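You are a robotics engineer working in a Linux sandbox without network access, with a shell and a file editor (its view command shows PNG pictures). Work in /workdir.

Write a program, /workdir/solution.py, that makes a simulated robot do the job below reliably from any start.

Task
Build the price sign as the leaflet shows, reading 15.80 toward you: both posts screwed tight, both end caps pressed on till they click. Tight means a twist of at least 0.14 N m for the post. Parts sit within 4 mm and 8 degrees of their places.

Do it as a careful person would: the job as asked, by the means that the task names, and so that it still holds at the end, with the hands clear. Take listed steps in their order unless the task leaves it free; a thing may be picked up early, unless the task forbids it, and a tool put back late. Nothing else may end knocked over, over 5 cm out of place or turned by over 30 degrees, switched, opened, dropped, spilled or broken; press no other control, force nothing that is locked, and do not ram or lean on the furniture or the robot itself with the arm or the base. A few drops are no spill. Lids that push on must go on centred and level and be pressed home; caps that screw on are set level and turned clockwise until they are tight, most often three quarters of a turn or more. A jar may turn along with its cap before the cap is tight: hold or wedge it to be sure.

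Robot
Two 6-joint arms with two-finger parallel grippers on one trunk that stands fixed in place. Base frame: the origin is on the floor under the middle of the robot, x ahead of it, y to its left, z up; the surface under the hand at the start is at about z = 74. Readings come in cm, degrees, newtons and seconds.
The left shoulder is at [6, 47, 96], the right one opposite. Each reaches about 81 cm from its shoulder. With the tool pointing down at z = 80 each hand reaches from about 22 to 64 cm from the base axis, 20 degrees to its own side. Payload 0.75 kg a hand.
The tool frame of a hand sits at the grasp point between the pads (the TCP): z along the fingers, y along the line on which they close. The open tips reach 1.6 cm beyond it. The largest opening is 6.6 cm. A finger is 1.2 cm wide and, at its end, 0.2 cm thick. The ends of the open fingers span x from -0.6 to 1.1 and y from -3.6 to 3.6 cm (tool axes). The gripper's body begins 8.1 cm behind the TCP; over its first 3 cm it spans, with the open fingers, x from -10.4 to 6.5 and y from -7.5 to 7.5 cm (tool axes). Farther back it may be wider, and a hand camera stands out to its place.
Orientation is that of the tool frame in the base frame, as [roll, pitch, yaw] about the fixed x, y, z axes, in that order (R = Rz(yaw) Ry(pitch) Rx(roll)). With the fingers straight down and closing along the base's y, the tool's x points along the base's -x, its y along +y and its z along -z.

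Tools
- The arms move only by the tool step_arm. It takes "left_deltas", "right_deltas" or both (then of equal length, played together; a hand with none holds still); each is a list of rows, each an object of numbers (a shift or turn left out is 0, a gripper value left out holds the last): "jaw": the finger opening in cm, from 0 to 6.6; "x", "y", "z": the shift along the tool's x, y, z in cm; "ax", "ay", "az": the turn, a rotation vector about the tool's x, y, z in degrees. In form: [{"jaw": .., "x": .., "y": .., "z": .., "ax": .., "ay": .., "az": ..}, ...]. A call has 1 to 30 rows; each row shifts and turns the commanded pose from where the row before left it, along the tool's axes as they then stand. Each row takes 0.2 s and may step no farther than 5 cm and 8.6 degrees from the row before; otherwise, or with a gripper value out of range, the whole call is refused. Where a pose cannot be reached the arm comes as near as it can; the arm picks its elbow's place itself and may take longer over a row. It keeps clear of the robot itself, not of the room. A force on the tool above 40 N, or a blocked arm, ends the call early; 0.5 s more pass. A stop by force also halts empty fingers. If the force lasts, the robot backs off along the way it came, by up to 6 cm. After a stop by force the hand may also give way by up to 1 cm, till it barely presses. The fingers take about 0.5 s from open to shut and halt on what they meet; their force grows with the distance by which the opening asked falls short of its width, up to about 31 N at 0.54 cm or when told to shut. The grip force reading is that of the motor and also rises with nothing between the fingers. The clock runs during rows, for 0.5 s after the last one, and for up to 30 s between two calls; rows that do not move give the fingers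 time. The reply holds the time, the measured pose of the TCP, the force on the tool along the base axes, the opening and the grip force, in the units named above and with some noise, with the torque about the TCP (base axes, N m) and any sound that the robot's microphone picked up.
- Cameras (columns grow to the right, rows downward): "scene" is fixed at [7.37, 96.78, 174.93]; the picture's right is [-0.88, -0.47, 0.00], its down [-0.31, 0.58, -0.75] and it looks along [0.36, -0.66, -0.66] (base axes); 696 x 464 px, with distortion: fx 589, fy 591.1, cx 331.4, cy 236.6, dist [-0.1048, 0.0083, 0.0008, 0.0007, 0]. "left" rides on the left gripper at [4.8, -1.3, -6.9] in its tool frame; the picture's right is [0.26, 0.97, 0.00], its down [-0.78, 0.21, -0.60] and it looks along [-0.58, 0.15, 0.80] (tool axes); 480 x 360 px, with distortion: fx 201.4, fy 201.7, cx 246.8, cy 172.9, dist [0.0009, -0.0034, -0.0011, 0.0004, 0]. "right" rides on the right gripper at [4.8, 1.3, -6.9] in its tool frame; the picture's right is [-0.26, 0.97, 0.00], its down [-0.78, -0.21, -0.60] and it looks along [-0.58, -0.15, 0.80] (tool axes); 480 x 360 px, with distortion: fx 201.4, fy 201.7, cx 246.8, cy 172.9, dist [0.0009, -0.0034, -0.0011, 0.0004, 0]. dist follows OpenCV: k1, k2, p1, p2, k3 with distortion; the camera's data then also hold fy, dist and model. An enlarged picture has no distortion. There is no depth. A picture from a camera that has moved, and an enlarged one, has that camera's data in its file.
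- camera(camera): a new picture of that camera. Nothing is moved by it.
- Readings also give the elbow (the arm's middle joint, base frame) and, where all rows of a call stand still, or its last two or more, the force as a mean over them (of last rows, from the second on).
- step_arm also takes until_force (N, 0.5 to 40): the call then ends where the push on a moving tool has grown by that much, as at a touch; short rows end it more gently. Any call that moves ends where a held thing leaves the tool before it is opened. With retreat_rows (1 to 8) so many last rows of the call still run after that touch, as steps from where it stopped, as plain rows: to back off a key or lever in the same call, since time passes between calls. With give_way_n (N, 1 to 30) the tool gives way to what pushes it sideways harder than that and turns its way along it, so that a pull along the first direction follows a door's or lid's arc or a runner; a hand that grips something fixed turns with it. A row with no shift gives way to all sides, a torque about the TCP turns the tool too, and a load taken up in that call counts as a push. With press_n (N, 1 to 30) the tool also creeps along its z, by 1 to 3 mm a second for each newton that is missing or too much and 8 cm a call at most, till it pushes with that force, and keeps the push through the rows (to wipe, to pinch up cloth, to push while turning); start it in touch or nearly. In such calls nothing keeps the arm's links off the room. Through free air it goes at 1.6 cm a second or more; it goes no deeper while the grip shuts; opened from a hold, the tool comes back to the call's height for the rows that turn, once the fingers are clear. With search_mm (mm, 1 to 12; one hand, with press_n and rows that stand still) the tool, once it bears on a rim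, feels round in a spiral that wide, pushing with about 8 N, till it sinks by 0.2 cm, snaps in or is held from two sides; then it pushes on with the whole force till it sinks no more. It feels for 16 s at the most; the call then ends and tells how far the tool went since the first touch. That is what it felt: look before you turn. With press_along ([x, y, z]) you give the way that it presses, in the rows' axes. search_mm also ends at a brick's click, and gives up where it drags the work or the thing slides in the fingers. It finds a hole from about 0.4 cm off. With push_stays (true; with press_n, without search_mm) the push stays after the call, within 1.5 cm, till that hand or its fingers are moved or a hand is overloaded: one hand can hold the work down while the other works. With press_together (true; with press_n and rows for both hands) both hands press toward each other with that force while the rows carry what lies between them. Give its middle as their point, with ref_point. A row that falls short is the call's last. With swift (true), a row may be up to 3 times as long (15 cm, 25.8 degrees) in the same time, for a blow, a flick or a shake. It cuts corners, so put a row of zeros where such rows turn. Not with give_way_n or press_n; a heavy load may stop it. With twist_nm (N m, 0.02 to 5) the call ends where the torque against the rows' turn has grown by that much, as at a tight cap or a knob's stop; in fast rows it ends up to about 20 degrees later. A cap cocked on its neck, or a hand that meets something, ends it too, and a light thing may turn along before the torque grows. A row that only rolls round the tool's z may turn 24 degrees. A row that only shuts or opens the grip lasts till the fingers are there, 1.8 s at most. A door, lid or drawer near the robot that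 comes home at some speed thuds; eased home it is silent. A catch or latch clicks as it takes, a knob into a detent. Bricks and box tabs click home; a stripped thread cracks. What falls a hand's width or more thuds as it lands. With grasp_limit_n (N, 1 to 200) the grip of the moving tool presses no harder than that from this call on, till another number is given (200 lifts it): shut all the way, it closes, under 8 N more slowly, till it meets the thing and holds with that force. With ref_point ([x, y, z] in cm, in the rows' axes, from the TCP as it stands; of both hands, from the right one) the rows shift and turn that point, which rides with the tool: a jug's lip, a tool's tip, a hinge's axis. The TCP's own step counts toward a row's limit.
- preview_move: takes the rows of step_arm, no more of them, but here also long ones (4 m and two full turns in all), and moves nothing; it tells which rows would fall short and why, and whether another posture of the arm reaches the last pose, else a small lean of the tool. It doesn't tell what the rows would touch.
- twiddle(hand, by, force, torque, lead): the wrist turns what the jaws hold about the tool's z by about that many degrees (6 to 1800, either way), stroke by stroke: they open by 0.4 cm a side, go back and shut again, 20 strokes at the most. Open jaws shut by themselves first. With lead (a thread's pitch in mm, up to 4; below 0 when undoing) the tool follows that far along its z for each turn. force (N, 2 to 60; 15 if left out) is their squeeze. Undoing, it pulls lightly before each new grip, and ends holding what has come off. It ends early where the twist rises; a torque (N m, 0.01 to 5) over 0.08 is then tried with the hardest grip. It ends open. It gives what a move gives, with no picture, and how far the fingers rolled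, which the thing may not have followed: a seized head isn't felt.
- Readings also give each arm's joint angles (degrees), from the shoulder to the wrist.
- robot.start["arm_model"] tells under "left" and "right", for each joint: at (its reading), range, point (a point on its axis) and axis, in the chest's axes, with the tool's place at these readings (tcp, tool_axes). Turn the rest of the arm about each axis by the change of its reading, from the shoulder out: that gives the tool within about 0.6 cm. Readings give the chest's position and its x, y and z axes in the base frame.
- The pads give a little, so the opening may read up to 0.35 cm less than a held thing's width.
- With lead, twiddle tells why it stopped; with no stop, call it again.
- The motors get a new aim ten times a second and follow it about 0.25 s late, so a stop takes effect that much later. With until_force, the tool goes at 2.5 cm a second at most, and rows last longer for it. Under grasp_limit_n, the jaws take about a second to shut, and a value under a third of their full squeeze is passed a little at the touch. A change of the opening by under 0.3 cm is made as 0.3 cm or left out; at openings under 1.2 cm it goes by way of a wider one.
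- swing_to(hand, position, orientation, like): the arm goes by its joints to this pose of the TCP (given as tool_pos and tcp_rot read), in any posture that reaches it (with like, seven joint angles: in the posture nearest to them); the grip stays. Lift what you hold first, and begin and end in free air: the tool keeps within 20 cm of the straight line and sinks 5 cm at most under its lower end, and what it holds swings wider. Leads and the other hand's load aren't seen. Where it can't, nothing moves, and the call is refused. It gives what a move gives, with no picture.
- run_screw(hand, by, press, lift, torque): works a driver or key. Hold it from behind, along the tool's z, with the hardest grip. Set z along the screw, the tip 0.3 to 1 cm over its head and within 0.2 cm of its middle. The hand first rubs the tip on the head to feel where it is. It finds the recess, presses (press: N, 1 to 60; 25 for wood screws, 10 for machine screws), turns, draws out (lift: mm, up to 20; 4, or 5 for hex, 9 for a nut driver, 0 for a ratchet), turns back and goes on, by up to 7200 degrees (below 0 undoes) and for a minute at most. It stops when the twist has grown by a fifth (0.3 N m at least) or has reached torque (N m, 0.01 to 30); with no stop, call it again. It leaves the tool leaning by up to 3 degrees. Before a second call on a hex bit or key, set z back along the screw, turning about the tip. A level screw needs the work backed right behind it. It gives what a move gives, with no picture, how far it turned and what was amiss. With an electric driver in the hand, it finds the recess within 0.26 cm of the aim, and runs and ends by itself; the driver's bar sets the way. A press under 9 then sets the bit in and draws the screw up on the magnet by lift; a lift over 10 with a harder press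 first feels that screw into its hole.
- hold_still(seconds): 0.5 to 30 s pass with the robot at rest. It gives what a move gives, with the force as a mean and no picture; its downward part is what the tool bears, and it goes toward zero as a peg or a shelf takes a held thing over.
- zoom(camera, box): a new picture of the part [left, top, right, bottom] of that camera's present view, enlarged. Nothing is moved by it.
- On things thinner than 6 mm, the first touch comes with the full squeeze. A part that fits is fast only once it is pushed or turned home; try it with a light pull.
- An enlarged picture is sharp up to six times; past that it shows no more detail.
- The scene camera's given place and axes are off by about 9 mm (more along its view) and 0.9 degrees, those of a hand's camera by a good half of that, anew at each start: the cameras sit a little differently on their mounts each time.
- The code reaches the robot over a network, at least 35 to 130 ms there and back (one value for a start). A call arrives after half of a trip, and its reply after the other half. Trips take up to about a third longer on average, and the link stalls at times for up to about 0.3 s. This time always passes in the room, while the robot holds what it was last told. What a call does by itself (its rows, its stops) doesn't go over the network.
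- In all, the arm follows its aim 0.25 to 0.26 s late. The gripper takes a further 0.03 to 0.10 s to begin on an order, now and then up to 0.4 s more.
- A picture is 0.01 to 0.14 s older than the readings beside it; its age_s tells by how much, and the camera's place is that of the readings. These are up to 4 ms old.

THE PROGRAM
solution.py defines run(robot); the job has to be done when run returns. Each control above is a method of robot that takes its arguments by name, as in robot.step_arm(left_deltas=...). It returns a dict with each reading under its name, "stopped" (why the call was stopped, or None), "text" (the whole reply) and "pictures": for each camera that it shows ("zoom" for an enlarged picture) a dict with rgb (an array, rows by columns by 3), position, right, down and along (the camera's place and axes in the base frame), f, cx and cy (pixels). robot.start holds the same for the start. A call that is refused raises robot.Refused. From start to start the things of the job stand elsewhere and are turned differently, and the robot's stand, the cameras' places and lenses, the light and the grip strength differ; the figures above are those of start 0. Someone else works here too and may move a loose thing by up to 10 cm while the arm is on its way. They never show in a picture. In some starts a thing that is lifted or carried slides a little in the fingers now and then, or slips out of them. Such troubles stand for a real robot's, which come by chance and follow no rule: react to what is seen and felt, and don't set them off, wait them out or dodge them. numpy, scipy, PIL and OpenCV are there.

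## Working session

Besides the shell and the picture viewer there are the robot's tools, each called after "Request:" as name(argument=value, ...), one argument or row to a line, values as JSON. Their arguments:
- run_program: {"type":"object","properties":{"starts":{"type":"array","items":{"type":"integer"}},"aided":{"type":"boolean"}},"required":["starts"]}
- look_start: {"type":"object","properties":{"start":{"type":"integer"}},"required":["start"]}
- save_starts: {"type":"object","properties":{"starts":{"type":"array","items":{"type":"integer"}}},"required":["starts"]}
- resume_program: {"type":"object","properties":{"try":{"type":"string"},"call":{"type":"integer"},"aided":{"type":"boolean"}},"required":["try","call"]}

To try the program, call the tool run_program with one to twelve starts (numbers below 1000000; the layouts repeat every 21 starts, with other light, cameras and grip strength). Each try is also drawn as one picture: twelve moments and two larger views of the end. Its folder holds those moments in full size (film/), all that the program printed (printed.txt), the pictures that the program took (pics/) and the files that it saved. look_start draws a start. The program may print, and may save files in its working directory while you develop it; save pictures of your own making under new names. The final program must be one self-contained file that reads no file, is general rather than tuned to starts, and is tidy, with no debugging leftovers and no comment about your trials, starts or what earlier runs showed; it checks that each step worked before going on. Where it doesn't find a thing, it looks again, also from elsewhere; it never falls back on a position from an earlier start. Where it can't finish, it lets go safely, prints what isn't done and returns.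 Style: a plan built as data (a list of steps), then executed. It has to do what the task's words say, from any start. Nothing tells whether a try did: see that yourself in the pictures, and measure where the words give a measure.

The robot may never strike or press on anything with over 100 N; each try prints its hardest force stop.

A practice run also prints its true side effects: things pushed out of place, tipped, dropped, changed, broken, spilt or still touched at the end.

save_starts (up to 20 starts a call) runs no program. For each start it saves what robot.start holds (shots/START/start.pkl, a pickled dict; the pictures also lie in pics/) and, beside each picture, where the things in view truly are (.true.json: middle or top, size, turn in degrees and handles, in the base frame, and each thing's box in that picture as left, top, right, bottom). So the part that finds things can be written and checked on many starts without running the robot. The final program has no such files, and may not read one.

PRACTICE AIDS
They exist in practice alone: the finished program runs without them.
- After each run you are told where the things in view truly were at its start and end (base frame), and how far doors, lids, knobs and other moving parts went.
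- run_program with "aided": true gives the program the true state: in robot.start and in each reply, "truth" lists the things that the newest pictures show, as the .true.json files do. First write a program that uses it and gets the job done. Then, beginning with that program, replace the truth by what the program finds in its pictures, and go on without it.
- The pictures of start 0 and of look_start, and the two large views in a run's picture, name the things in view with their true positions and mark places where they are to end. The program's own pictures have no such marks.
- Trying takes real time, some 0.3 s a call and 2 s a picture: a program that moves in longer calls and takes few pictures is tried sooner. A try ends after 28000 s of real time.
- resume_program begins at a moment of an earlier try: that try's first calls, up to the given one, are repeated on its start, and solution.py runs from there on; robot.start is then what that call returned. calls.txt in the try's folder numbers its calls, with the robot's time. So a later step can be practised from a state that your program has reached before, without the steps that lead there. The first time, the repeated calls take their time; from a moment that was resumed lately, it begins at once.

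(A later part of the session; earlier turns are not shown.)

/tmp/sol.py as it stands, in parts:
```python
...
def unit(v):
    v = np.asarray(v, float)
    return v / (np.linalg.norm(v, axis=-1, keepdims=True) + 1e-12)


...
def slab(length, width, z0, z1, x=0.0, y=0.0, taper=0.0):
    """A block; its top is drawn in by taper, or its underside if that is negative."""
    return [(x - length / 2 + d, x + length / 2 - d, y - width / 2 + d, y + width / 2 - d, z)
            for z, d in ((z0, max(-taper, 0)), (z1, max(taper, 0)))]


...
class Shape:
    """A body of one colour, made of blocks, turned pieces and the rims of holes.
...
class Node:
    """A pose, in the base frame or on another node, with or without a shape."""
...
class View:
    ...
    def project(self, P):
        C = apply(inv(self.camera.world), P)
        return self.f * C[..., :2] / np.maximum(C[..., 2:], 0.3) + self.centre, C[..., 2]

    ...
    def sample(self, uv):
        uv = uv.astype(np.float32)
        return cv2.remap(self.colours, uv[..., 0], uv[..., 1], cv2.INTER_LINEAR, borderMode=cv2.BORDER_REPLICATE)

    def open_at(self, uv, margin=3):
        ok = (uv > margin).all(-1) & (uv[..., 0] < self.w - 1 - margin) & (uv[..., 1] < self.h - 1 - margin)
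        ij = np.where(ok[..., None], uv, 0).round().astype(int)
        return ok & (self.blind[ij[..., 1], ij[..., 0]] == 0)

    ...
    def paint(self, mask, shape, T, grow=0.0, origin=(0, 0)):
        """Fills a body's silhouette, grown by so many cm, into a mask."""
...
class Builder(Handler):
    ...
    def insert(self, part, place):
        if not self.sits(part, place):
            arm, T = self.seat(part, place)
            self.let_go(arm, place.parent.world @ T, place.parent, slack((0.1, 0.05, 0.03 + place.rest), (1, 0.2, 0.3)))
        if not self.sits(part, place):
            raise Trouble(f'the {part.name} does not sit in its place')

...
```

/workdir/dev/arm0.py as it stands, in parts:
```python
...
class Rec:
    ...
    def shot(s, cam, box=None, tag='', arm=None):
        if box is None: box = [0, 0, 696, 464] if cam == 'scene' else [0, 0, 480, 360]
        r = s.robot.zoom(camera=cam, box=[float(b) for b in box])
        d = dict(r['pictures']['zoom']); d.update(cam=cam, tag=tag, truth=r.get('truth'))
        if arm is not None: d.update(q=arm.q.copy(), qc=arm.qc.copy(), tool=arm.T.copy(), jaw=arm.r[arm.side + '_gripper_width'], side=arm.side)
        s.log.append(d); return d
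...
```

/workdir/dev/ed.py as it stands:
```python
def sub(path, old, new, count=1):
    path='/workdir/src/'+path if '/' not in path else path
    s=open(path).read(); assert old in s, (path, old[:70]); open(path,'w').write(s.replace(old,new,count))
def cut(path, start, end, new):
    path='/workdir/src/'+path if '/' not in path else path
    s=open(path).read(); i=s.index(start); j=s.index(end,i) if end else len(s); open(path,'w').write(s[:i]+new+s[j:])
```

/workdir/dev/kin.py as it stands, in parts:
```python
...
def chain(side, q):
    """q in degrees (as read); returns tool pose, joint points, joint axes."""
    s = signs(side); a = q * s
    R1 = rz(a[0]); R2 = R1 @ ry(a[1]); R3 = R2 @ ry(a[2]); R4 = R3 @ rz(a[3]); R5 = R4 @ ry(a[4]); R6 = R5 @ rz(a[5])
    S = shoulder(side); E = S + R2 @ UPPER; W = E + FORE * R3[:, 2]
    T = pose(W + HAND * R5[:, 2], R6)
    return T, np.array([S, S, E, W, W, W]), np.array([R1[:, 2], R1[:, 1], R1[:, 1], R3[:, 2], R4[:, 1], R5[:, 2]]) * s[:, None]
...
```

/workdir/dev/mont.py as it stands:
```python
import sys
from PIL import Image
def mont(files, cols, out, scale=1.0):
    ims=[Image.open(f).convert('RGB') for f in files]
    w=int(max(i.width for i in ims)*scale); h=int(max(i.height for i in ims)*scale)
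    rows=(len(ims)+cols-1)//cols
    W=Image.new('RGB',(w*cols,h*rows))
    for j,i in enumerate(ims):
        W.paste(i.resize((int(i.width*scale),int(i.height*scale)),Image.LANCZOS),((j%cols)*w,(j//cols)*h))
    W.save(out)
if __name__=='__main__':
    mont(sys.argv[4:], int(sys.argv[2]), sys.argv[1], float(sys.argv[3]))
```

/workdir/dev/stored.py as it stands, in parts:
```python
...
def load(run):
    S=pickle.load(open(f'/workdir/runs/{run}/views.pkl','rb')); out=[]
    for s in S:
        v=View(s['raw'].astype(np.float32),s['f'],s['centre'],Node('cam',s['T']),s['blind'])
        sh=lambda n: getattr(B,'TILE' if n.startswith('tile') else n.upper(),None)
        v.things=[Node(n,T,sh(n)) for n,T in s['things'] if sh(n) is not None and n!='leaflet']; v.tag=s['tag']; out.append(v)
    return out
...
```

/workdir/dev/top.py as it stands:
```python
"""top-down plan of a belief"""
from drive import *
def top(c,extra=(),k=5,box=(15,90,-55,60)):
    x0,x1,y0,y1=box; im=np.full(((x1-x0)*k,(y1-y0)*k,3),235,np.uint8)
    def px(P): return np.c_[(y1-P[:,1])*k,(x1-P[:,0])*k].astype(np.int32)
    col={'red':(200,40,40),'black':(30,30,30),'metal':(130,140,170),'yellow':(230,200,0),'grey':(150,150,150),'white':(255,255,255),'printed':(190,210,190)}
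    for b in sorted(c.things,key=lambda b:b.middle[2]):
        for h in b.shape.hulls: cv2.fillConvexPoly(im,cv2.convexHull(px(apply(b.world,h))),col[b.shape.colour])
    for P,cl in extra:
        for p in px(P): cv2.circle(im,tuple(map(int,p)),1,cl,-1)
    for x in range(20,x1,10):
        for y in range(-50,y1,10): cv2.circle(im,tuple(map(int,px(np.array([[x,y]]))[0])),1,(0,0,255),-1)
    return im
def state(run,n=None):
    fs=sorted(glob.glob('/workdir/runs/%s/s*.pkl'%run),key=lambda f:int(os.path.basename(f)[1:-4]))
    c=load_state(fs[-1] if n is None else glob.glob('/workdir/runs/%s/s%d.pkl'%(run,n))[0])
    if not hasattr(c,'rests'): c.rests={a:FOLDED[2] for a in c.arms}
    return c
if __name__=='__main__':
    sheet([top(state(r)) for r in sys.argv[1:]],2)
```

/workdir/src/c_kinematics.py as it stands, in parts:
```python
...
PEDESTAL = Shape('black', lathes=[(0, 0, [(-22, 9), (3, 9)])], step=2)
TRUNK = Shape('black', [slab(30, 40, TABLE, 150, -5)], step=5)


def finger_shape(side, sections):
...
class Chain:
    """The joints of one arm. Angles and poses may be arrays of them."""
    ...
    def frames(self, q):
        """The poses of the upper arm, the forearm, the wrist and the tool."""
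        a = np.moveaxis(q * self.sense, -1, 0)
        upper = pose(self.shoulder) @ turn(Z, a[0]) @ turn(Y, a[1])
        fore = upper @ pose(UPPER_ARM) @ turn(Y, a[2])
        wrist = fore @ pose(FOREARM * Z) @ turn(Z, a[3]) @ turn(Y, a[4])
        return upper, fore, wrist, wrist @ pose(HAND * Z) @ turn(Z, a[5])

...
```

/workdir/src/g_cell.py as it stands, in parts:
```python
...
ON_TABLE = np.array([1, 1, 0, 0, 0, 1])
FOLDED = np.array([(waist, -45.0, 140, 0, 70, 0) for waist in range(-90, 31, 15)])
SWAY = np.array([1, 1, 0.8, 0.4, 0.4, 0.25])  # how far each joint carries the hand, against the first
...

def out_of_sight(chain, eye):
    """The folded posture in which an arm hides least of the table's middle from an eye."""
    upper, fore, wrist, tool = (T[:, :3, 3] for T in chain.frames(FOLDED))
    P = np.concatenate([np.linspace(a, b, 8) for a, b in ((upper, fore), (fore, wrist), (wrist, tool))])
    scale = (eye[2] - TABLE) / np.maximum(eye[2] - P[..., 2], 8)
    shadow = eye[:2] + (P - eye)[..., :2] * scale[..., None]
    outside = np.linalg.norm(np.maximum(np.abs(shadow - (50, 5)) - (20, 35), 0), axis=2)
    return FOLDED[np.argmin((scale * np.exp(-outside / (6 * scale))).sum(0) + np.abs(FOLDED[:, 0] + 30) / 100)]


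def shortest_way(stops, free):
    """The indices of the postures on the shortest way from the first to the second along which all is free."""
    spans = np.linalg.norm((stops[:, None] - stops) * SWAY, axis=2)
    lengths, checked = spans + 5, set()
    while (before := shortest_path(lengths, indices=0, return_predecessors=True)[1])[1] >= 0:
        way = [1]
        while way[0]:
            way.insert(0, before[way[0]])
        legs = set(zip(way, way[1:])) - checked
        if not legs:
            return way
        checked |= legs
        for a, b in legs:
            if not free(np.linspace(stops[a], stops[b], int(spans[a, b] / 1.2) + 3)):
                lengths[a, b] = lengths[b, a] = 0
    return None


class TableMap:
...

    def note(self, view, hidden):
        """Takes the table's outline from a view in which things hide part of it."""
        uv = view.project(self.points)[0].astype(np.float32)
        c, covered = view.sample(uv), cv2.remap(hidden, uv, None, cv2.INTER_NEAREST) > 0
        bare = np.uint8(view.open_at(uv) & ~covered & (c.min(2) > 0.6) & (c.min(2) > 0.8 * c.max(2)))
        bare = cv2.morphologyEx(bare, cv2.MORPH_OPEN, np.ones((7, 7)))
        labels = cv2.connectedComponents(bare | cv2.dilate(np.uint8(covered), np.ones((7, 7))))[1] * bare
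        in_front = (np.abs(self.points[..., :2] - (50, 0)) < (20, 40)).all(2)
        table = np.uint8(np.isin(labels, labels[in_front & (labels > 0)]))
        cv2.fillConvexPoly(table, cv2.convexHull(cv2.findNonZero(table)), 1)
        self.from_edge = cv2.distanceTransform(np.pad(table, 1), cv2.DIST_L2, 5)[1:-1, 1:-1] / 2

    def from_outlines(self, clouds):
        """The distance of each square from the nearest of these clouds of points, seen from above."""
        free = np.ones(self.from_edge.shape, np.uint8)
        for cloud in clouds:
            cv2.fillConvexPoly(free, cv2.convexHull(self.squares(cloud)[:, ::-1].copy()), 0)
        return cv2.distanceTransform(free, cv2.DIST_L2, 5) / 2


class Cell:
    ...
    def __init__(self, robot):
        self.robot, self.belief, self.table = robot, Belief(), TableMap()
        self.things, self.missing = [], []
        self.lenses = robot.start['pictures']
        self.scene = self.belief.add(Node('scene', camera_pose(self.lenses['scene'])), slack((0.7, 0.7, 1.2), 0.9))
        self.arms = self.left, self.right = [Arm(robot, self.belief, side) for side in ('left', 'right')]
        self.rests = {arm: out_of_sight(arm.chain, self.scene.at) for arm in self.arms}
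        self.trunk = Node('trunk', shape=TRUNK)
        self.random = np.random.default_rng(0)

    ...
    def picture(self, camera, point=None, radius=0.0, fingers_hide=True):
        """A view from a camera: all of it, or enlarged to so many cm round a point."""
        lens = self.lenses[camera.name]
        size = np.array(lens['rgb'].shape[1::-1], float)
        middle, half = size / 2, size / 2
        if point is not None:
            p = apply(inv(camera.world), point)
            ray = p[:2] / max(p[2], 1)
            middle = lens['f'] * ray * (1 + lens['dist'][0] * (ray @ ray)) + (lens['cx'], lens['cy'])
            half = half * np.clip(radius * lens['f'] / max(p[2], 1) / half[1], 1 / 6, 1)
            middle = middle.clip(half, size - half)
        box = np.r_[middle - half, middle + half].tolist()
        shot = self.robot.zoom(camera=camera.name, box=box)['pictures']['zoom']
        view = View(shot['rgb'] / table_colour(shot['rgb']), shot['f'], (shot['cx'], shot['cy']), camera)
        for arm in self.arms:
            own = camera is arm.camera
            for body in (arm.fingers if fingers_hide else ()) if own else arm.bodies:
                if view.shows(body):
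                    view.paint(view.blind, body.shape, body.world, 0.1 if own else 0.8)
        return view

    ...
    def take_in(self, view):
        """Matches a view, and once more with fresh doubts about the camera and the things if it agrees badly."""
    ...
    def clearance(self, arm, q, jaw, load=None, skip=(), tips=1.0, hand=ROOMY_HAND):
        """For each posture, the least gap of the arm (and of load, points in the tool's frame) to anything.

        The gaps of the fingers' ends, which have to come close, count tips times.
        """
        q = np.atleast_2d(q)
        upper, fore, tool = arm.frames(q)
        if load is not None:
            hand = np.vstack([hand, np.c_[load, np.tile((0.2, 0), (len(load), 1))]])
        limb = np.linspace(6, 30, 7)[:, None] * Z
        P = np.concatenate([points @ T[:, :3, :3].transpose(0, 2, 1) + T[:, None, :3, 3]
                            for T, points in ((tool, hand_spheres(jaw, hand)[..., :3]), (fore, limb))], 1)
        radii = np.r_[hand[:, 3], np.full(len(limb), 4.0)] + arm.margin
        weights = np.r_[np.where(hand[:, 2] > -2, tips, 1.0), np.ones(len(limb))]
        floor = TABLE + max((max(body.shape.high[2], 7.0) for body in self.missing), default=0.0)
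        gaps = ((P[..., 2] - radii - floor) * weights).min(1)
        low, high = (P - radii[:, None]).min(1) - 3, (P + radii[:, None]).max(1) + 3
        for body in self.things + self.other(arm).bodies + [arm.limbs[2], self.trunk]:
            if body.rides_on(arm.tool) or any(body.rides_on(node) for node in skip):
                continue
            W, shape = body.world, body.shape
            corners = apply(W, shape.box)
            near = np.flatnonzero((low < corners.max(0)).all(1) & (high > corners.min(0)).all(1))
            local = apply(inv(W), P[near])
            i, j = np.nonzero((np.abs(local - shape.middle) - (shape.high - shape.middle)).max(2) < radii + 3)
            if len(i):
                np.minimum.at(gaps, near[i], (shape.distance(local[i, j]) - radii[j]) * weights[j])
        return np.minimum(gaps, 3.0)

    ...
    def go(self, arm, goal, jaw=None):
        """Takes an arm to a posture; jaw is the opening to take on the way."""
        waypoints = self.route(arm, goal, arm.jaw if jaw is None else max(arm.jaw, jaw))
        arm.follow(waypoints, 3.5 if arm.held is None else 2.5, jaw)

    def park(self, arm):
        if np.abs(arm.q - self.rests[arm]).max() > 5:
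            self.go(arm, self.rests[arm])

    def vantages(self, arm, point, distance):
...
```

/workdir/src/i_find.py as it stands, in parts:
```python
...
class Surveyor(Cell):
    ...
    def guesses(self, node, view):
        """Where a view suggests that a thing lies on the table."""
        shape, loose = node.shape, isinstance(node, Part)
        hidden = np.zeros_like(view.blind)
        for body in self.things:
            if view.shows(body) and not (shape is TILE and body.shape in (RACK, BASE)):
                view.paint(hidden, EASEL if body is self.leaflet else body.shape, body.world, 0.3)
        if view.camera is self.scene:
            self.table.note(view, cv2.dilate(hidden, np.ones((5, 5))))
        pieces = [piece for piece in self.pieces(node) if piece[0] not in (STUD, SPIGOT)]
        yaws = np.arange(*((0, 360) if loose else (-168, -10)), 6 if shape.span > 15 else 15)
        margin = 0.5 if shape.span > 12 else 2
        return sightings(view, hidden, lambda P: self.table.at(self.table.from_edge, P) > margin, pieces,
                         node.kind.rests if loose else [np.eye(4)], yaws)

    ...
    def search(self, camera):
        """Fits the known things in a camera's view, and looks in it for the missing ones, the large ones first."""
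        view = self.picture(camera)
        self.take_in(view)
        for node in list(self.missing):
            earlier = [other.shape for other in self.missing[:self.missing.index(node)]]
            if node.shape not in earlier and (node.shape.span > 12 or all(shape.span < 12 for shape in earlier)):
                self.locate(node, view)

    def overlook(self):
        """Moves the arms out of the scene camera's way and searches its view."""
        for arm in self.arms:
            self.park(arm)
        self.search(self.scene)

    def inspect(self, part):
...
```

```bash
cd /workdir; python3 - <<'E'
import sys; sys.path.insert(0,'dev')
from ed import *
sub('c_kinematics.py',"""TRUNK = Shape('black', [slab(30, 40, TABLE, 150, -5)], step=5)
""","""TRUNK = Shape('black', [slab(30, 40, TABLE, 150, -5)], step=5)
PLATFORM = Shape('black', [slab(15, 10, TABLE, 83.4, 10, y) for y in range(-55, 60, 10)], step=5)
""")
cut('g_cell.py','def out_of_sight','def shortest_way','''def out_of_sight(chain, eye):
    """The folded posture in which an arm hides least of the table from an eye, and the one that best shows the rest."""
    upper, fore, wrist, tool = (T[:, :3, 3] for T in chain.frames(FOLDED))
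    P = np.concatenate([np.linspace(a, b, 6) for a, b in ((upper, fore), (fore, wrist), (wrist, tool))])
    table = np.stack(np.meshgrid(np.arange(27, 72, 3), np.arange(-33, 46, 3), TABLE), -1).reshape(-1, 3)
    shade = np.exp(-(np.linalg.norm(np.cross((P - eye)[:, :, None], unit(table - eye)), axis=3).min(0) / 9) ** 2)
    swing = np.abs(FOLDED[:, 0] + 30) / 5000
    best = np.argmin(shade.mean(1) + swing + (FOLDED[:, 0] > 0))
    return FOLDED[[best, np.argmin(shade @ shade[best] + 10 * (FOLDED[:, 0] != FOLDED[best, 0]))]]


''')
sub('g_cell.py',"for waist in range(-90, 31, 15)","for waist in range(-90, 46, 15)")
cut('g_cell.py',"    def note(self, view, hidden):","    def from_outlines",'''    def note(self, view):
        """Adds what a view shows of the bare table to its outline."""
        uv, z = view.project(self.points)
        c = view.sample(uv)
        bare = np.uint8(view.open_at(uv) & (z > 1) & (c.min(2) > 0.6) & (c.min(2) > 0.8 * c.max(2)))
        labels = cv2.connectedComponents(cv2.morphologyEx(bare, cv2.MORPH_OPEN, np.ones((7, 7))))[1]
        in_front = (np.abs(self.points[..., :2] - (50, 0)) < (20, 40)).all(2)
        table = np.uint8(np.isin(labels, labels[in_front & (labels > 0)]) | (self.from_edge > 0))
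        if table.any():
            cv2.fillConvexPoly(table, cv2.convexHull(cv2.findNonZero(table)), 1)
            self.from_edge = cv2.distanceTransform(np.pad(table, 1), cv2.DIST_L2, 5)[1:-1, 1:-1] / 2

''')
sub('g_cell.py',"""        self.trunk = Node('trunk', shape=TRUNK)
""","""        self.trunk, self.platform = Node('trunk', shape=TRUNK), Node('platform', shape=PLATFORM)
""")
sub('g_cell.py',"[arm.limbs[2], self.trunk]","[arm.limbs[2], self.trunk, self.platform]")
sub('g_cell.py',"""(shot['cx'], shot['cy']), camera)
""","""(shot['cx'], shot['cy']), camera)
        view.paint(view.blind, PLATFORM, self.platform.world, 0.8)
""")
sub('g_cell.py',"""    def park(self, arm):
        if np.abs(arm.q - self.rests[arm]).max() > 5:
            self.go(arm, self.rests[arm])
""","""    def park(self, arm, choice=0):
        if np.abs(arm.q - self.rests[arm][choice]).max() > 5:
            self.go(arm, self.rests[arm][choice])
""")
sub('i_find.py',"""        if view.camera is self.scene:
            self.table.note(view, cv2.dilate(hidden, np.ones((5, 5))))
""","")
sub('i_find.py',"""        view = self.picture(camera)
        self.take_in(view)
        for node in list(self.missing):""","""        view = self.picture(camera)
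        self.take_in(view)
        self.table.note(view)
        for node in list(self.missing):""")
sub('i_find.py','''        """Moves the arms out of the scene camera's way and searches its view."""
        for arm in self.arms:
            self.park(arm)
        self.search(self.scene)
''','''        """Moves the arms out of the scene camera's way and searches its view, twice if they still hide much."""
        for choice in range(1 + any(np.ptp(rests[:, 0]) for rests in self.rests.values())):
            for arm in self.arms:
                self.park(arm, choice)
            self.search(self.scene)
''')
sub('i_find.py',"""            view = self.picture(camera)
            self.take_in(view)
            before, earlier""","""            view = self.picture(camera)
            self.take_in(view)
            self.table.note(view)
            before, earlier""")
E
grep -n "rests\b" src/*.py | grep -v "kind.rests"; cd dev; python3 - <<'E'
from top import *
eyes=[np.array(pickle.load(open(f,'rb'))['pictures']['scene']['position']) for f in sorted(glob.glob('/workdir/shots/*/start.pkl'))]
eyes+=[np.array(e,float) for e in [(-52,91,174),(-4,87,146),(-13,-86,187),(9,-56,159),(33,-63,162),(-19,105,231)]]
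for e in eyes: print(e.round(), [out_of_sight(Chain(s),e)[:,0] for s in ('left','right')])
E
```

```text
src/g_cell.py:88:        self.rests = {arm: out_of_sight(arm.chain, self.scene.at) for arm in self.arms}
src/g_cell.py:220:        if np.abs(arm.q - self.rests[arm][choice]).max() > 5:
src/g_cell.py:221:            self.go(arm, self.rests[arm][choice])
src/h_grasps.py:35:        self.rests = []
src/h_grasps.py:39:            self.rests.append(pose(np.r_[-apply(R, shape.middle)[:2], -points[:, 2].min()]) @ R)
src/i_find.py:28:def sightings(view, hidden, on_table, pieces, rests, yaws):
src/i_find.py:32:    level, scale = TABLE + apply(rests[0], middle)[2], int(np.clip(50 / span, 1, 5) + 0.5)
src/i_find.py:46:        for rest, yaw in itertools.product(rests, yaws):
src/i_find.py:227:        for choice in range(1 + any(np.ptp(rests[:, 0]) for rests in self.rests.values())):
[  7.  97. 175.] [array([-90., -90.]), array([-30., -30.])]
[  3. -53. 202.] [array([-30., -30.]), array([-30., -30.])]
[ 21.  66. 170.] [array([-75., -75.]), array([-30., -30.])]
[ -2.  47. 176.] [array([-45., -45.]), array([-30., -30.])]
[ 25.  77. 168.] [array([-75., -75.]), array([-30., -30.])]
[ 15. 101. 151.] [array([-90., -90.]), array([-30., -30.])]
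[ -0. 124. 157.] [array([-90., -90.]), array([-30., -30.])]
[ 10.  73. 146.] [array([-90., -90.]), array([-30., -30.])]
[ 15.  87. 151.] [array([-90., -90.]), array([-30., -30.])]
[ -4.  82. 205.] [array([-75., -75.]), array([-30., -30.])]
[  -8. -139.  192.] [array([-30., -30.]), array([-90., -90.])]
[ 25.  97. 150.] [array([-90., -90.]), array([-30., -30.])]
[ 34.  90. 164.] [array([-60., -60.]), array([-30., -30.])]
[  5.  60. 168.] [array([-75., -75.]), array([-30., -30.])]
[ 34.  84. 156.] [array([-60., -60.]), array([-30., -30.])]
[ -2. 119. 170.] [array([-90., -90.]), array([-30., -30.])]
[ 16.  85. 163.] [array([-90., -90.]), array([-30., -30.])]
[-33. -48. 147.] [array([-30., -30.]), array([ 0., 15.])]
[ 11.  90. 139.] [array([-90., -90.]), array([-30., -30.])]
[ 38.  94. 150.] [array([-60., -60.]), array([-30., -30.])]
[ 53. 104. 152.] [array([-45., -45.]), array([-30., -30.])]
[ 38. 133. 173.] [array([-60., -60.]), array([-30., -30.])]
[ 16.  77. 152.] [array([-90., -90.]), array([-30., -30.])]
[ 18.  93. 160.] [array([-90., -90.]), array([-30., -30.])]
[-52.  71. 172.] [array([ 0., 30.]), array([-30., -30.])]
[  6. 118. 185.] [array([-90., -90.]), array([-30., -30.])]
[ 21.  76. 156.] [array([-75., -75.]), array([-30., -30.])]
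[  24. -104.  157.] [array([-30., -30.]), array([-90., -90.])]
[  9.  74. 160.] [array([-90., -90.]), array([-30., -30.])]
[  4. -63. 163.] [array([-30., -30.]), array([-60., -60.])]
[ 10.  97. 154.] [array([-90., -90.]), array([-30., -30.])]
[ -2.  95. 191.] [array([-90., -90.]), array([-30., -30.])]
[ 19.  96. 152.] [array([-90., -90.]), array([-30., -30.])]
[-18.  97. 217.] [array([-75., -75.]), array([-30., -30.])]
[ 11.  82. 164.] [array([-90., -90.]), array([-30., -30.])]
[  3.  82. 196.] [array([-75., -75.]), array([-30., -30.])]
[ 32.  92. 145.] [array([-75., -75.]), array([-30., -30.])]
[-14.  58. 168.] [array([-45., -45.]), array([-30., -30.])]
[ 50. 137. 160.] [array([-45., -45.]), array([-30., -30.])]
[-19. 110. 184.] [array([-90., -90.]), array([-30., -30.])]
[-52.  91. 174.] [array([ 0., 30.]), array([-30., -30.])]
[ -4.  87. 146.] [array([-90., -90.]), array([-30., -30.])]
[-13. -86. 187.] [array([-30., -30.]), array([-60., -60.])]
[  9. -56. 159.] [array([-30., -30.]), array([-60., -60.])]
[ 33. -63. 162.] [array([-30., -30.]), array([-30., -30.])]
[-19. 105. 231.] [array([-75., -75.]), array([-30., -30.])]
```

```bash
cd /workdir; awk '/^## .*screw the right post/,/^## .*seat the frame/' runs/047_start253/log.txt | grep -v "step_arm\]" | cut -c1-170 | head -120
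```

```text
## 25 screw the right post tight call 566 cpu 87 wall 932
  v114 [571] right f197 0.1s  (3)
  v115 [573] right f386 0.1s  (2)
   jaw 2.4 2.5 lean 0.19633237633826756 skew 0.0 q [  3.   8. 132.   1.  38.  -8.] at [0.   0.3  7.75]
  v116 [577] right f197 0.1s right post:0.88 (3)
  v117 [582] right f197 0.1s base:0.69 left post:0.70 right post:0.90 (4)
  v118 [584] scene f3456 0.2s base:0.68 left post:0.28 right post:1.00 spigot:0.49 stud:0.48 (5)
  v119 [585] right f428 0.1s base:0.67 right post:0.94 (2)
  v120 [587] right f431 0.2s base:0.58 right post:0.93 (2)
  v121 [597] right f197 0.2s base:0.54 left post:0.30 right post:0.88 (4)
   at [-0.02 -0.07  1.02 -0.96 -0.15  0.2 ] [-5.9 -9.7 -3.2]
  v122 [599] scene f3456 0.2s base:0.68 left post:0.34 right post:0.99 spigot:0.59 stud:0.58 (5)
  v123 [600] right f433 0.1s base:0.43 right post:0.93 (2)
  v124 [603] right f433 0.1s base:0.69 right post:0.94 (2)
  v125 [612] right f197 0.1s left post:0.51 right post:0.87 (4)
   at [ 0.02 -0.02  1.07 -1.   -0.28  0.16] [-5.1 -7.8 -3.2]
  v126 [614] right f433 0.1s base:0.66 right post:0.91 (2)
  v127 [625] right f197 0.1s base:0.56 left post:0.72 right post:0.75 (4)
   at [-0.31  0.21  1.06 -1.38 -0.08  0.01] [-4.6 -5.8 -3.9]
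  v128 [627] right f439 0.1s base:0.67 right post:0.91 (2)
  v129 [636] right f197 0.1s right post:0.87 (4)
   at [ 0.25 -0.03  1.08 -0.68 -0.15  0.16] [-3.3 -5.6 -2.3]
  v130 [638] scene f3456 0.2s base:0.69 left post:0.30 right post:0.95 spigot:0.53 stud:0.32 (5)
  v131 [639] right f437 0.1s base:0.70 right post:0.87 (2)
  v132 [641] right f443 0.1s base:0.69 right post:0.94 (2)
  v133 [650] right f197 0.1s right post:0.74 (4)
   at [-0.17  0.39  1.   -0.39  0.11 -0.09] [-3.8 -7.  -2.3]
  v134 [652] right f445 0.1s base:0.69 right post:0.95 (2)
  v135 [660] right f197 0.1s right post:0.98 (4)
   at [-0.04 -0.2   1.05 -1.55 -0.22  0.13] [-3.4 -6.1 -2. ]
  v136 [662] right f444 0.1s base:0.71 right post:0.95 (2)
  v137 [670] right f197 0.2s right post:0.92 (4)
   at [-0.11  0.2   1.05 -2.14 -0.14  0.34] [-3.5 -4.8 -2.3]
  v138 [672] right f451 0.1s base:0.72 right post:0.96 (2)
  v139 [682] right f197 0.1s base:0.73 right post:0.85 (4)
   at [-0.52  0.07  1.06 -1.25  0.14  0.2 ] [-2.9 -5.1 -2.9]
  v140 [684] right f453 0.2s base:0.71 right post:0.94 (2)
  v141 [692] right f197 0.1s right post:0.89 (4)
   at [ 0.03  0.17  1.09 -1.6   0.26  0.27] [-2.  -4.1 -1.7]
!! TROUBLE screw the right post tight : the right post does not go into its place
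  v142 [702] right f197 0.1s right post:0.86 (2)
  v143 [704] right f197 0.1s right post:0.87 (2)
  v144 [709] right f197 0.1s  (2)
  v145 [711] right f197 0.3s  (2)
  v146 [713] right f385 0.1s  (1)
   jaw 2.4 2.5 lean 0.13545773596581598 skew 0.0 q [ -6.   5. 137.   1.  36.  10.] at [0.08 0.29 7.75]
  v147 [718] right f197 0.1s right post:0.77 (3)
  v148 [721] right f197 0.1s right post:0.93 (4)
  v149 [723] scene f3456 0.2s base:0.69 left post:0.36 right post:0.96 spigot:0.67 stud:0.48 (6)
  v150 [724] right f426 0.1s right post:0.81 (2)
  v151 [726] right f422 0.1s right post:0.83 (2)
  v152 [736] right f197 0.1s right post:0.86 (4)
   at [-0.22 -0.01  0.97  0.45  0.12  0.15] [-6.2 -8.8 -3.9]
  v153 [738] scene f3456 0.2s base:0.68 left post:0.34 right post:0.90 spigot:0.52 stud:0.51 (6)
  v154 [739] right f432 0.1s right post:0.83 (2)
  v155 [741] right f440 0.1s right post:0.81 (2)
  v156 [750] right f197 0.1s right post:0.71 (3)
   at [-0.39  0.03  0.84  1.12 -1.45  0.6 ] [-4.1 -5.4 -3.5]
  v157 [752] right f448 0.1s right post:0.79 (2)
  v158 [763] right f197 0.1s right post:0.71 (3)
   at [-0.43 -0.02  0.86  0.42 -0.45  0.13] [-3.9 -5.3 -3.7]
  v159 [765] right f450 0.1s right post:0.82 (2)
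  v160 [775] right f197 0.2s right post:0.78 (3)
   at [-0.25  0.09  0.84  1.2  -0.98  0.29] [-2.7 -2.5 -3. ]
  v161 [781] left f197 0.1s right post:0.78 (3)
  v162 [782] left f525 0.1s right post:0.91 (2)
   watched from [-0.22 -0.4  -0.89] tool play [ 0.11 -0.03  0.01 -0.17 -0.32 -0.14]
  v163 [787] scene f3456 0.2s base:0.66 left post:0.37 right post:0.37 spigot:0.52 stud:0.48 (6)
  v164 [788] right f454 0.1s base:0.57 right post:0.86 (2)
  v165 [791] right f457 0.1s right post:0.87 (2)
  v166 [801] right f197 0.1s right post:0.86 (3)
   at [-0.04  0.02  0.96  0.06 -0.12 -0.13] [-3.4 -2.7 -2.6]
  v167 [803] right f454 0.1s right post:0.99 (2)
  v168 [811] right f197 0.1s right post:0.94 (3)
   at [-0.2  -0.11  0.95  0.33  0.14  0.14] [-2.5 -1.3 -2.9]
  v169 [813] right f458 0.1s right post:0.96 (2)
  v170 [822] right f197 0.1s right post:0.88 (3)
   at [-0.29  0.17  0.99  0.37 -0.37 -0.21] [-3.7 -4.  -1.6]
  v171 [824] right f458 0.1s right post:0.96 (2)
  v172 [835] right f197 0.1s right post:0.96 (3)
   at [-0.55  0.09  1.07  0.58 -0.4  -0.03] [-2.5 -2.3 -1.5]
  v173 [837] right f461 0.1s base:0.73 right post:0.98 (2)
  v174 [847] right f197 0.1s right post:0.96 (3)
   at [ 0.1   0.25  1.11  0.71 -0.48 -0.44] [-2.6 -1.  -1.4]
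!! TROUBLE screw the right post tight : the right post does not go into its place
  v175 [855] right f197 0.1s right post:1.00 (2)
  v176 [857] right f197 0.1s right post:0.97 (2)
  v177 [862] right f197 0.1s  (2)
  v178 [864] right f197 0.1s  (2)
  v179 [866] right f386 0.2s  (1)
   jaw 2.4 2.5 lean 0.23976746841200314 skew 0.0 q [ -6.   5. 137.   1.  37.   2.] at [0.08 0.29 7.75]
  v180 [870] right f197 0.1s right post:0.81 (2)
  v181 [875] right f197 0.1s base:0.67 right post:0.87 (4)
  v182 [877] scene f3456 0.1s base:0.68 left post:0.39 right post:0.97 spigot:0.49 stud:0.46 (5)
  v183 [878] right f431 0.1s base:0.70 right post:0.96 (2)
  v184 [881] right f429 0.1s base:0.70 right post:0.94 (2)
  v185 [891] right f197 0.1s base:0.59 right post:0.88 (4)
   at [-0.08  0.13  1.05 -1.37 -0.11  0.03] [-3.7 -6.  -1.9]
  v186 [893] scene f3456 0.1s base:0.68 left post:0.34 right post:0.97 spigot:0.39 stud:0.44 (5)
  v187 [894] right f436 0.1s base:0.42 right post:0.94 (2)
  v188 [897] right f438 0.1s base:0.69 right post:0.96 (2)
  v189 [904] right f197 0.1s right post:0.79 (4)
   at [-0.02  0.1   1.06 -0.56 -0.04  0.09] [-3.4 -4.  -2.3]
  v190 [906] right f442 0.1s base:0.69 right post:0.89 (2)
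  v191 [915] right f197 0.1s right post:0.78 (4)
   at [-0.23 -0.04  0.97 -1.36 -0.06  0.1 ] [-4.4 -6.4 -2.8]
  v192 [917] right f443 0.1s base:0.69 right post:0.89 (2)
  v193 [925] right f197 0.1s right post:0.74 (4)
   at [ 0.1   0.08  1.   -1.08 -0.05 -0.02] [-3.5 -5.  -2.1]
  v194 [927] scene f3456 0.2s base:0.68 left post:0.41 right post:0.97 spigot:0.46 stud:0.32 (5)
  v195 [928] right f448 0.1s base:0.70 right post:0.93 (2)
  v196 [931] right f448 0.1s base:0.70 right post:0.95 (2)
  v197 [941] right f197 0.2s left post:0.75 right post:0.72 (4)
   at [-0.15  0.2   1.05 -0.25  0.18 -0.27] [-4.  -5.2 -3.4]
  v198 [943] right f448 0.1s base:0.71 right post:0.97 (2)
  v199 [951] right f197 0.1s right post:0.79 (4)
   at [-0.07  0.09  1.06  0.63  0.34 -0.26] [-2.5 -4.6 -3.3]
  v200 [953] right f446 0.1s base:0.71 right post:0.97 (2)
  v201 [961] right f197 0.1s right post:0.91 (4)
   at [-0.02  0.26  1.05 -1.05 -0.22  0.24] [-2.5 -6.3 -3.1]
```

```bash
cd /workdir; rm -f /tmp/m.png; d=runs/047_start253/v; python3 dev/mont.py /tmp/m.png 3 1 $d/117.jpg $d/120.jpg $d/121.jpg $d/161.jpg $d/162.jpg $d/157.jpg; awk '/^## .*screw the right post/,/^## .*seat the frame/' runs/047_start253/log.txt | grep  "  at \|TROUB\|watched\|stroke\|jaw" | cut -c1-120 | tail -22; grep -n "post\|base" runs/047_start253/log.txt | tail -4
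```

```text
   at [-0.25 -0.    1.08 -0.02  1.07  0.3 ] [-5.2 -6.4 -4.3]
   at [-0.2   0.07  1.06  0.46 -0.34  0.11] [-5.6 -6.8 -3.6]
   at [-0.42 -0.05  0.93  0.48 -0.8   0.33] [-4.8 -6.3 -3.8]
   at [-0.07 -0.01  0.9   0.51 -0.29  0.14] [-4.7 -5.9 -2.7]
   at [-0.37  0.05  0.88  0.63 -0.34 -0.02] [-4.  -5.7 -3.8]
   at [-0.17 -0.06  0.91  0.72 -0.99  0.17] [-4.2 -4.8 -2.4]
   at [-0.18  0.19  0.88  0.68 -1.36 -0.46] [-3.7 -3.8 -2. ]
   at [-0.71 -0.1   0.89  0.21  0.32  0.03] [-3.2 -2.7 -1.7]
   at [ 0.33  0.07  0.94  0.67 -1.47 -0.11] [-3.2 -3.2 -2.4]
!! TROUBLE screw the right post tight : the right post does not go into its place
   jaw 2.4 2.5 lean 0.1962291994666672 skew 0.0 q [ -5.   5. 137.   1.  36.   4.] at [0.   0.3  7.75]
   at [-0.08 -0.21  1.14 -1.58 -0.03 -0.02] [-4.1 -5.2 -2.9]
   at [-0.03  0.08  1.12 -0.62 -0.14  0.06] [-5.9 -7.7 -3. ]
   at [-0.2   0.13  1.1  -0.49 -0.2  -0.11] [-5.4 -6.8 -3.1]
   at [ 0.01  0.18  1.04 -1.12 -0.09  0.15] [-4.3 -5.3 -2.4]
   at [ 0.1  -0.17  0.46 -0.72 -0.46  0.23] [-2.7 -4.2 -2.2]
   stroke h 0.52 2.43 [-0.04, 0.0, -0.01, 0.04, 0.04, 0.07, 0.01, -0.01, -0.02, 0.04] 143.0 [-2.8 -2.8  7.7]
   stroke h 0.40 2.43 [0.06, 0.0, 0.0, -0.01, 0.04, 0.03, 0.08, 0.06, 0.1, 0.06] 143.0 [ 3.4  2.6 -0.7]
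   stroke h 0.32 2.43 [0.03, 0.06, 0.06, 0.06, 0.06, 0.11, 0.0, 0.11, 0.05, 0.06] 143.0 [6.1 8.  1.1]
   stroke h 0.23 2.43 [0.04, 0.04, 0.02, 0.07, 0.05, 0.06, 0.11, 0.04, 0.02, 0.11] 143.0 [ 5.6 10.   7.8]
   stroke h 0.09 2.46 [0.01, 0.03, 0.07, 0.0, 0.04, 0.03, 0.05, 0.23, 0.28] 113.0 [ -6.8 -11.4   3.5]
   stroke h 0.01 2.43 [0.2, 0.29, 0.31] -68.0 [2.4 4.9 0.6]
621:  v365 [1766] right f197 0.3s base:0.57 flash:0.00 (4)
625:  v366 [1769] scene f1433 0.3s base:0.69 (11)
635:post [35.6, 12.8, 80.2] 149.0 0 [75.4, 85.0]
636:post [35.6, -5.2, 80.2] 95.0 0 [75.4, 85.0]
```

View /tmp/m.png

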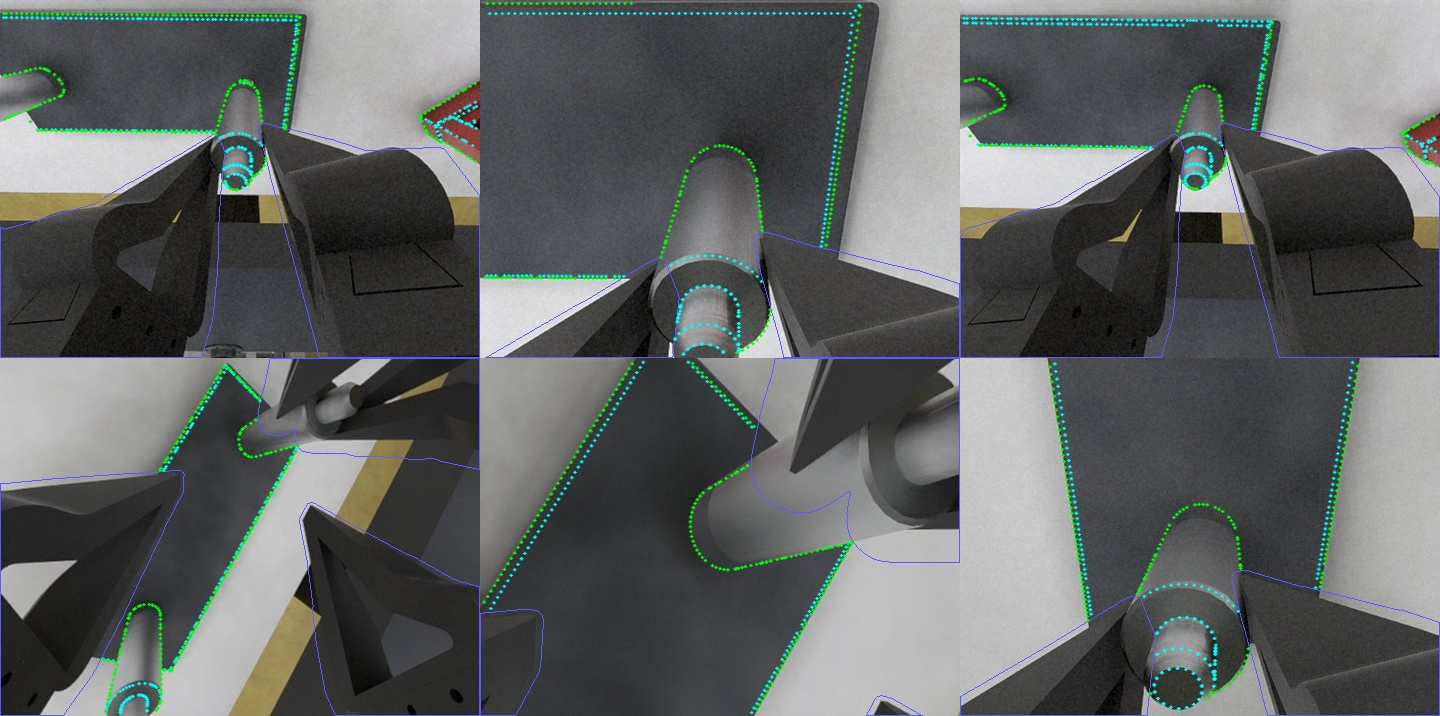

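```bash
cd /workdir; awk '/^## .*draw the base/,/^## .*screw the right/' runs/047_start253/log.txt | grep -v "step_arm\]\|drag\|saved" | cut -c1-190 | tail -48; cat src/d_belief.py | sed -n 40,128p
```

```text
  v085 [381] left f343 0.1s  (3)
  v086 [392] scene f1702 0.1s stud:0.74 (7)
  v087 [393] left f197 0.1s  (6)
  pull left 9.0 [-8.72 -6.3  -0.02] pred err [-0.2  -0.09  0.   -0.   -0.    0.98] [39.35  7.82 74.02] -69.63995170748886
  v088 [400] right f197 0.1s stud:0.71 (3)
  v089 [402] right f358 0.1s  (2)
  v090 [415] scene f1705 0.2s stud:0.18 stud:0.53 (7)
  v091 [415] scene f1705 0.1s stud:0.53 stud:0.60 (7)
  v092 [415] scene f1705 0.2s base:0.69 stud:0.57 (7)
  v093 [416] right f197 0.1s stud:0.70 (3)
  pull right 9.0 [-6.48 -4.88 -0.02] pred err [-0.58  0.55  0.   -0.    0.    4.29] [37.    4.8  74.02] -83.27328833251178
  v094 [418] right f197 0.1s rail:0.69 stud:0.60 (4)
  v095 [420] right f360 0.0s  (2)
  v096 [428] scene f1702 0.1s stud:0.72 (6)
  v097 [429] right f197 0.1s  (3)
  pull right 9.0 [-2.06 -1.36 -0.02] pred err [-0.11 -0.03  0.   -0.   -0.    0.66] [35.44  3.99 74.02] -90.5258024969674
## 18 lay the left cap ready call 429 cpu 84 wall 791
## 19 lay the right cap ready call 429 cpu 84 wall 791
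## 20 lay the left post ready call 429 cpu 84 wall 791
## 21 lay the right post ready call 429 cpu 84 wall 791
## 22 lay the frame ready call 429 cpu 84 wall 791
## 23 lay the rail ready call 429 cpu 84 wall 791
## 24 screw the left post tight call 429 cpu 84 wall 791
  v098 [434] left f197 0.1s leaflet:0.59 tile "0":0.56 (6)
  v099 [436] left f375 0.1s left post:0.73 (2)
   jaw 2.4 2.5 lean 0.16833840388482305 skew 0.0 q [ -4.  10. 130.  -0.  41.   4.] at [ 0.08 -0.29  7.75]
  v100 [441] left f197 0.1s leaflet:0.73 left post:0.83 (6)
  v101 [444] left f197 0.1s left post:0.93 (4)
  v102 [446] scene f3254 0.1s left post:1.00 (3)
  v103 [447] left f440 0.1s left post:0.92 (2)
  v104 [449] left f424 0.1s left post:0.92 (2)
  v105 [456] left f197 0.1s left post:0.92 (4)
   at [-0.35  0.03  0.57  0.21  1.77  0.31] [-1.2  0.8 -2.7]
  v106 [460] left f197 0.1s  (4)
   stroke h 0.56 2.43 [-0.03, 0.02, 0.11, 0.08, 0.1, 0.05, 0.1, 0.11, 0.09, 0.07] -142.0 [-0.3  2.6  5.7]
  v107 [478] left f197 0.1s  (4)
   stroke h 0.45 2.43 [0.04, 0.03, 0.06, 0.05, 0.08, 0.08, 0.1, 0.09, 0.05, 0.02] -146.0 [ 6.3 -7.3  3.2]
  v108 [498] left f197 0.1s  (4)
   stroke h 0.35 2.43 [0.01, -0.01, 0.06, 0.02, 0.06, 0.06, 0.05, 0.06, -0.01, 0.11] -147.0 [ 2.3 -1.6  0.8]
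  v109 [516] left f197 0.1s  (4)
   stroke h 0.23 2.43 [0.13, 0.09, 0.02, 0.1, 0.07, 0.1, 0.08, 0.13, 0.08, 0.11] -147.0 [ 0.1 -0.2  7.6]
  v110 [537] left f197 0.1s  (4)
   stroke h 0.13 2.05 [0.04, 0.02, 0.1, 0.11, -0.01, 0.03, 0.11, 0.16, 0.2, 0.18] -146.0 [ 11.2 -11.4  -1.2]
  v111 [557] left f197 0.1s left post:0.46 spigot:0.40 (4)
  v112 [557] left f197 0.1s left post:0.48 left cap:0.67 spigot:0.40 (4)
  v113 [557] left f197 0.1s left post:0.49 left cap:0.67 spigot:0.41 (4)
   stroke h -0.03 2.43 [0.38, 0.43] 95.0 [-6.5  9.7 -0.1]
## 25 screw the right post tight call 566 cpu 87 wall 932
    def error_at(self, q):
        return self.errors[:6] + self.errors[6:] * self.chain.loads(q)

    def read(self, q):
        self.q = q
        self.T = pose(-self.chain.shoulder) @ self.chain.tool(q + self.error_at(q))

    def own_rates(self):
        screws = adjoint(self.parent.world @ pose(-self.chain.shoulder)) @ self.chain.screws(self.q)
        return np.c_[screws, screws * self.chain.loads(self.q)]

    def shift(self, step):
        self.errors = self.errors + step
        self.read(self.q)


class Belief:
    """The joint covariance of the nodes' errors."""

    def __init__(self):
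        self.cov, self.nodes = np.zeros((0, 0)), []

    def add(self, node, spread):
        node.slot = slice(len(self.cov), len(self.cov) + len(spread))
        self.cov = np.pad(self.cov, (0, len(spread)))
        self.nodes.append(node)
        self.loosen(node, spread)
        return node

    def loosen(self, node, spread, axes=None):
        """Lets a node be off by more, along the given axes (a pose in the base frame) or its own."""
        A = np.diag(spread) if axes is None else adjoint(inv(node.world) @ axes) * spread
        self.cov[node.slot, node.slot] += A @ A.T

    def fade(self, node, share):
        self.cov[node.slot] *= share
        self.cov[:, node.slot] *= share

    def pin(self, node, T, parent, spread, axes=None):
        """Sets a node's pose anew and forgets what was known of it."""
        node.T, node.parent = T, parent
        self.fade(node, 0.0)
        self.loosen(node, spread, axes)

    def rates(self, node):
        """How a node's pose changes with the errors, as twists in the base frame."""
        D = np.zeros((6, len(self.cov)))
        while node is not None:
            if node.slot:
                D[:, node.slot] = node.own_rates()
            node = node.parent
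        return D

    def relative(self, node, other):
        return adjoint(inv(node.world)) @ (self.rates(node) - self.rates(other))

    def doubt(self, node, other):
        """The standard deviations of a node's pose against another's."""
        D = self.relative(node, other)
        return np.sqrt(np.abs(np.diag(D @ self.cov @ D.T)))

    def attach(self, node, parent):
        """Lets a node ride on another from now on."""
        F = np.eye(len(self.cov))
        F[node.slot] = self.relative(node, parent)
        self.cov = F @ self.cov @ F.T
        node.T, node.parent = node.world if parent is None else inv(parent.world) @ node.world, parent

    def constrain(self, node, other, T, axes, spread):
        """Takes in that a node has the pose T, to within spread along the given axes, against another node."""
        used = np.isfinite(spread)
        A = adjoint(inv(axes) @ node.world)
        H, miss = (A @ self.relative(node, other))[used], (A @ twist(inv(node.world) @ T))[used]
        gain = self.cov @ H.T @ np.linalg.inv(H @ self.cov @ H.T + np.diag(spread[used] ** 2))
        self.correct(gain @ miss)
        self.cov = self.cov - gain @ H @ self.cov

    def correct(self, step):
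        for node in self.nodes:
            if np.abs(step[node.slot]).max() > 1e-7:
                node.shift(step[node.slot])

    def save(self):
        return self.cov.copy(), [(node, dict(vars(node))) for node in self.nodes]

    def restore(self, saved):
        self.cov = saved[0].copy()
        for node, values in saved[1]:
            vars(node).update(values)
```

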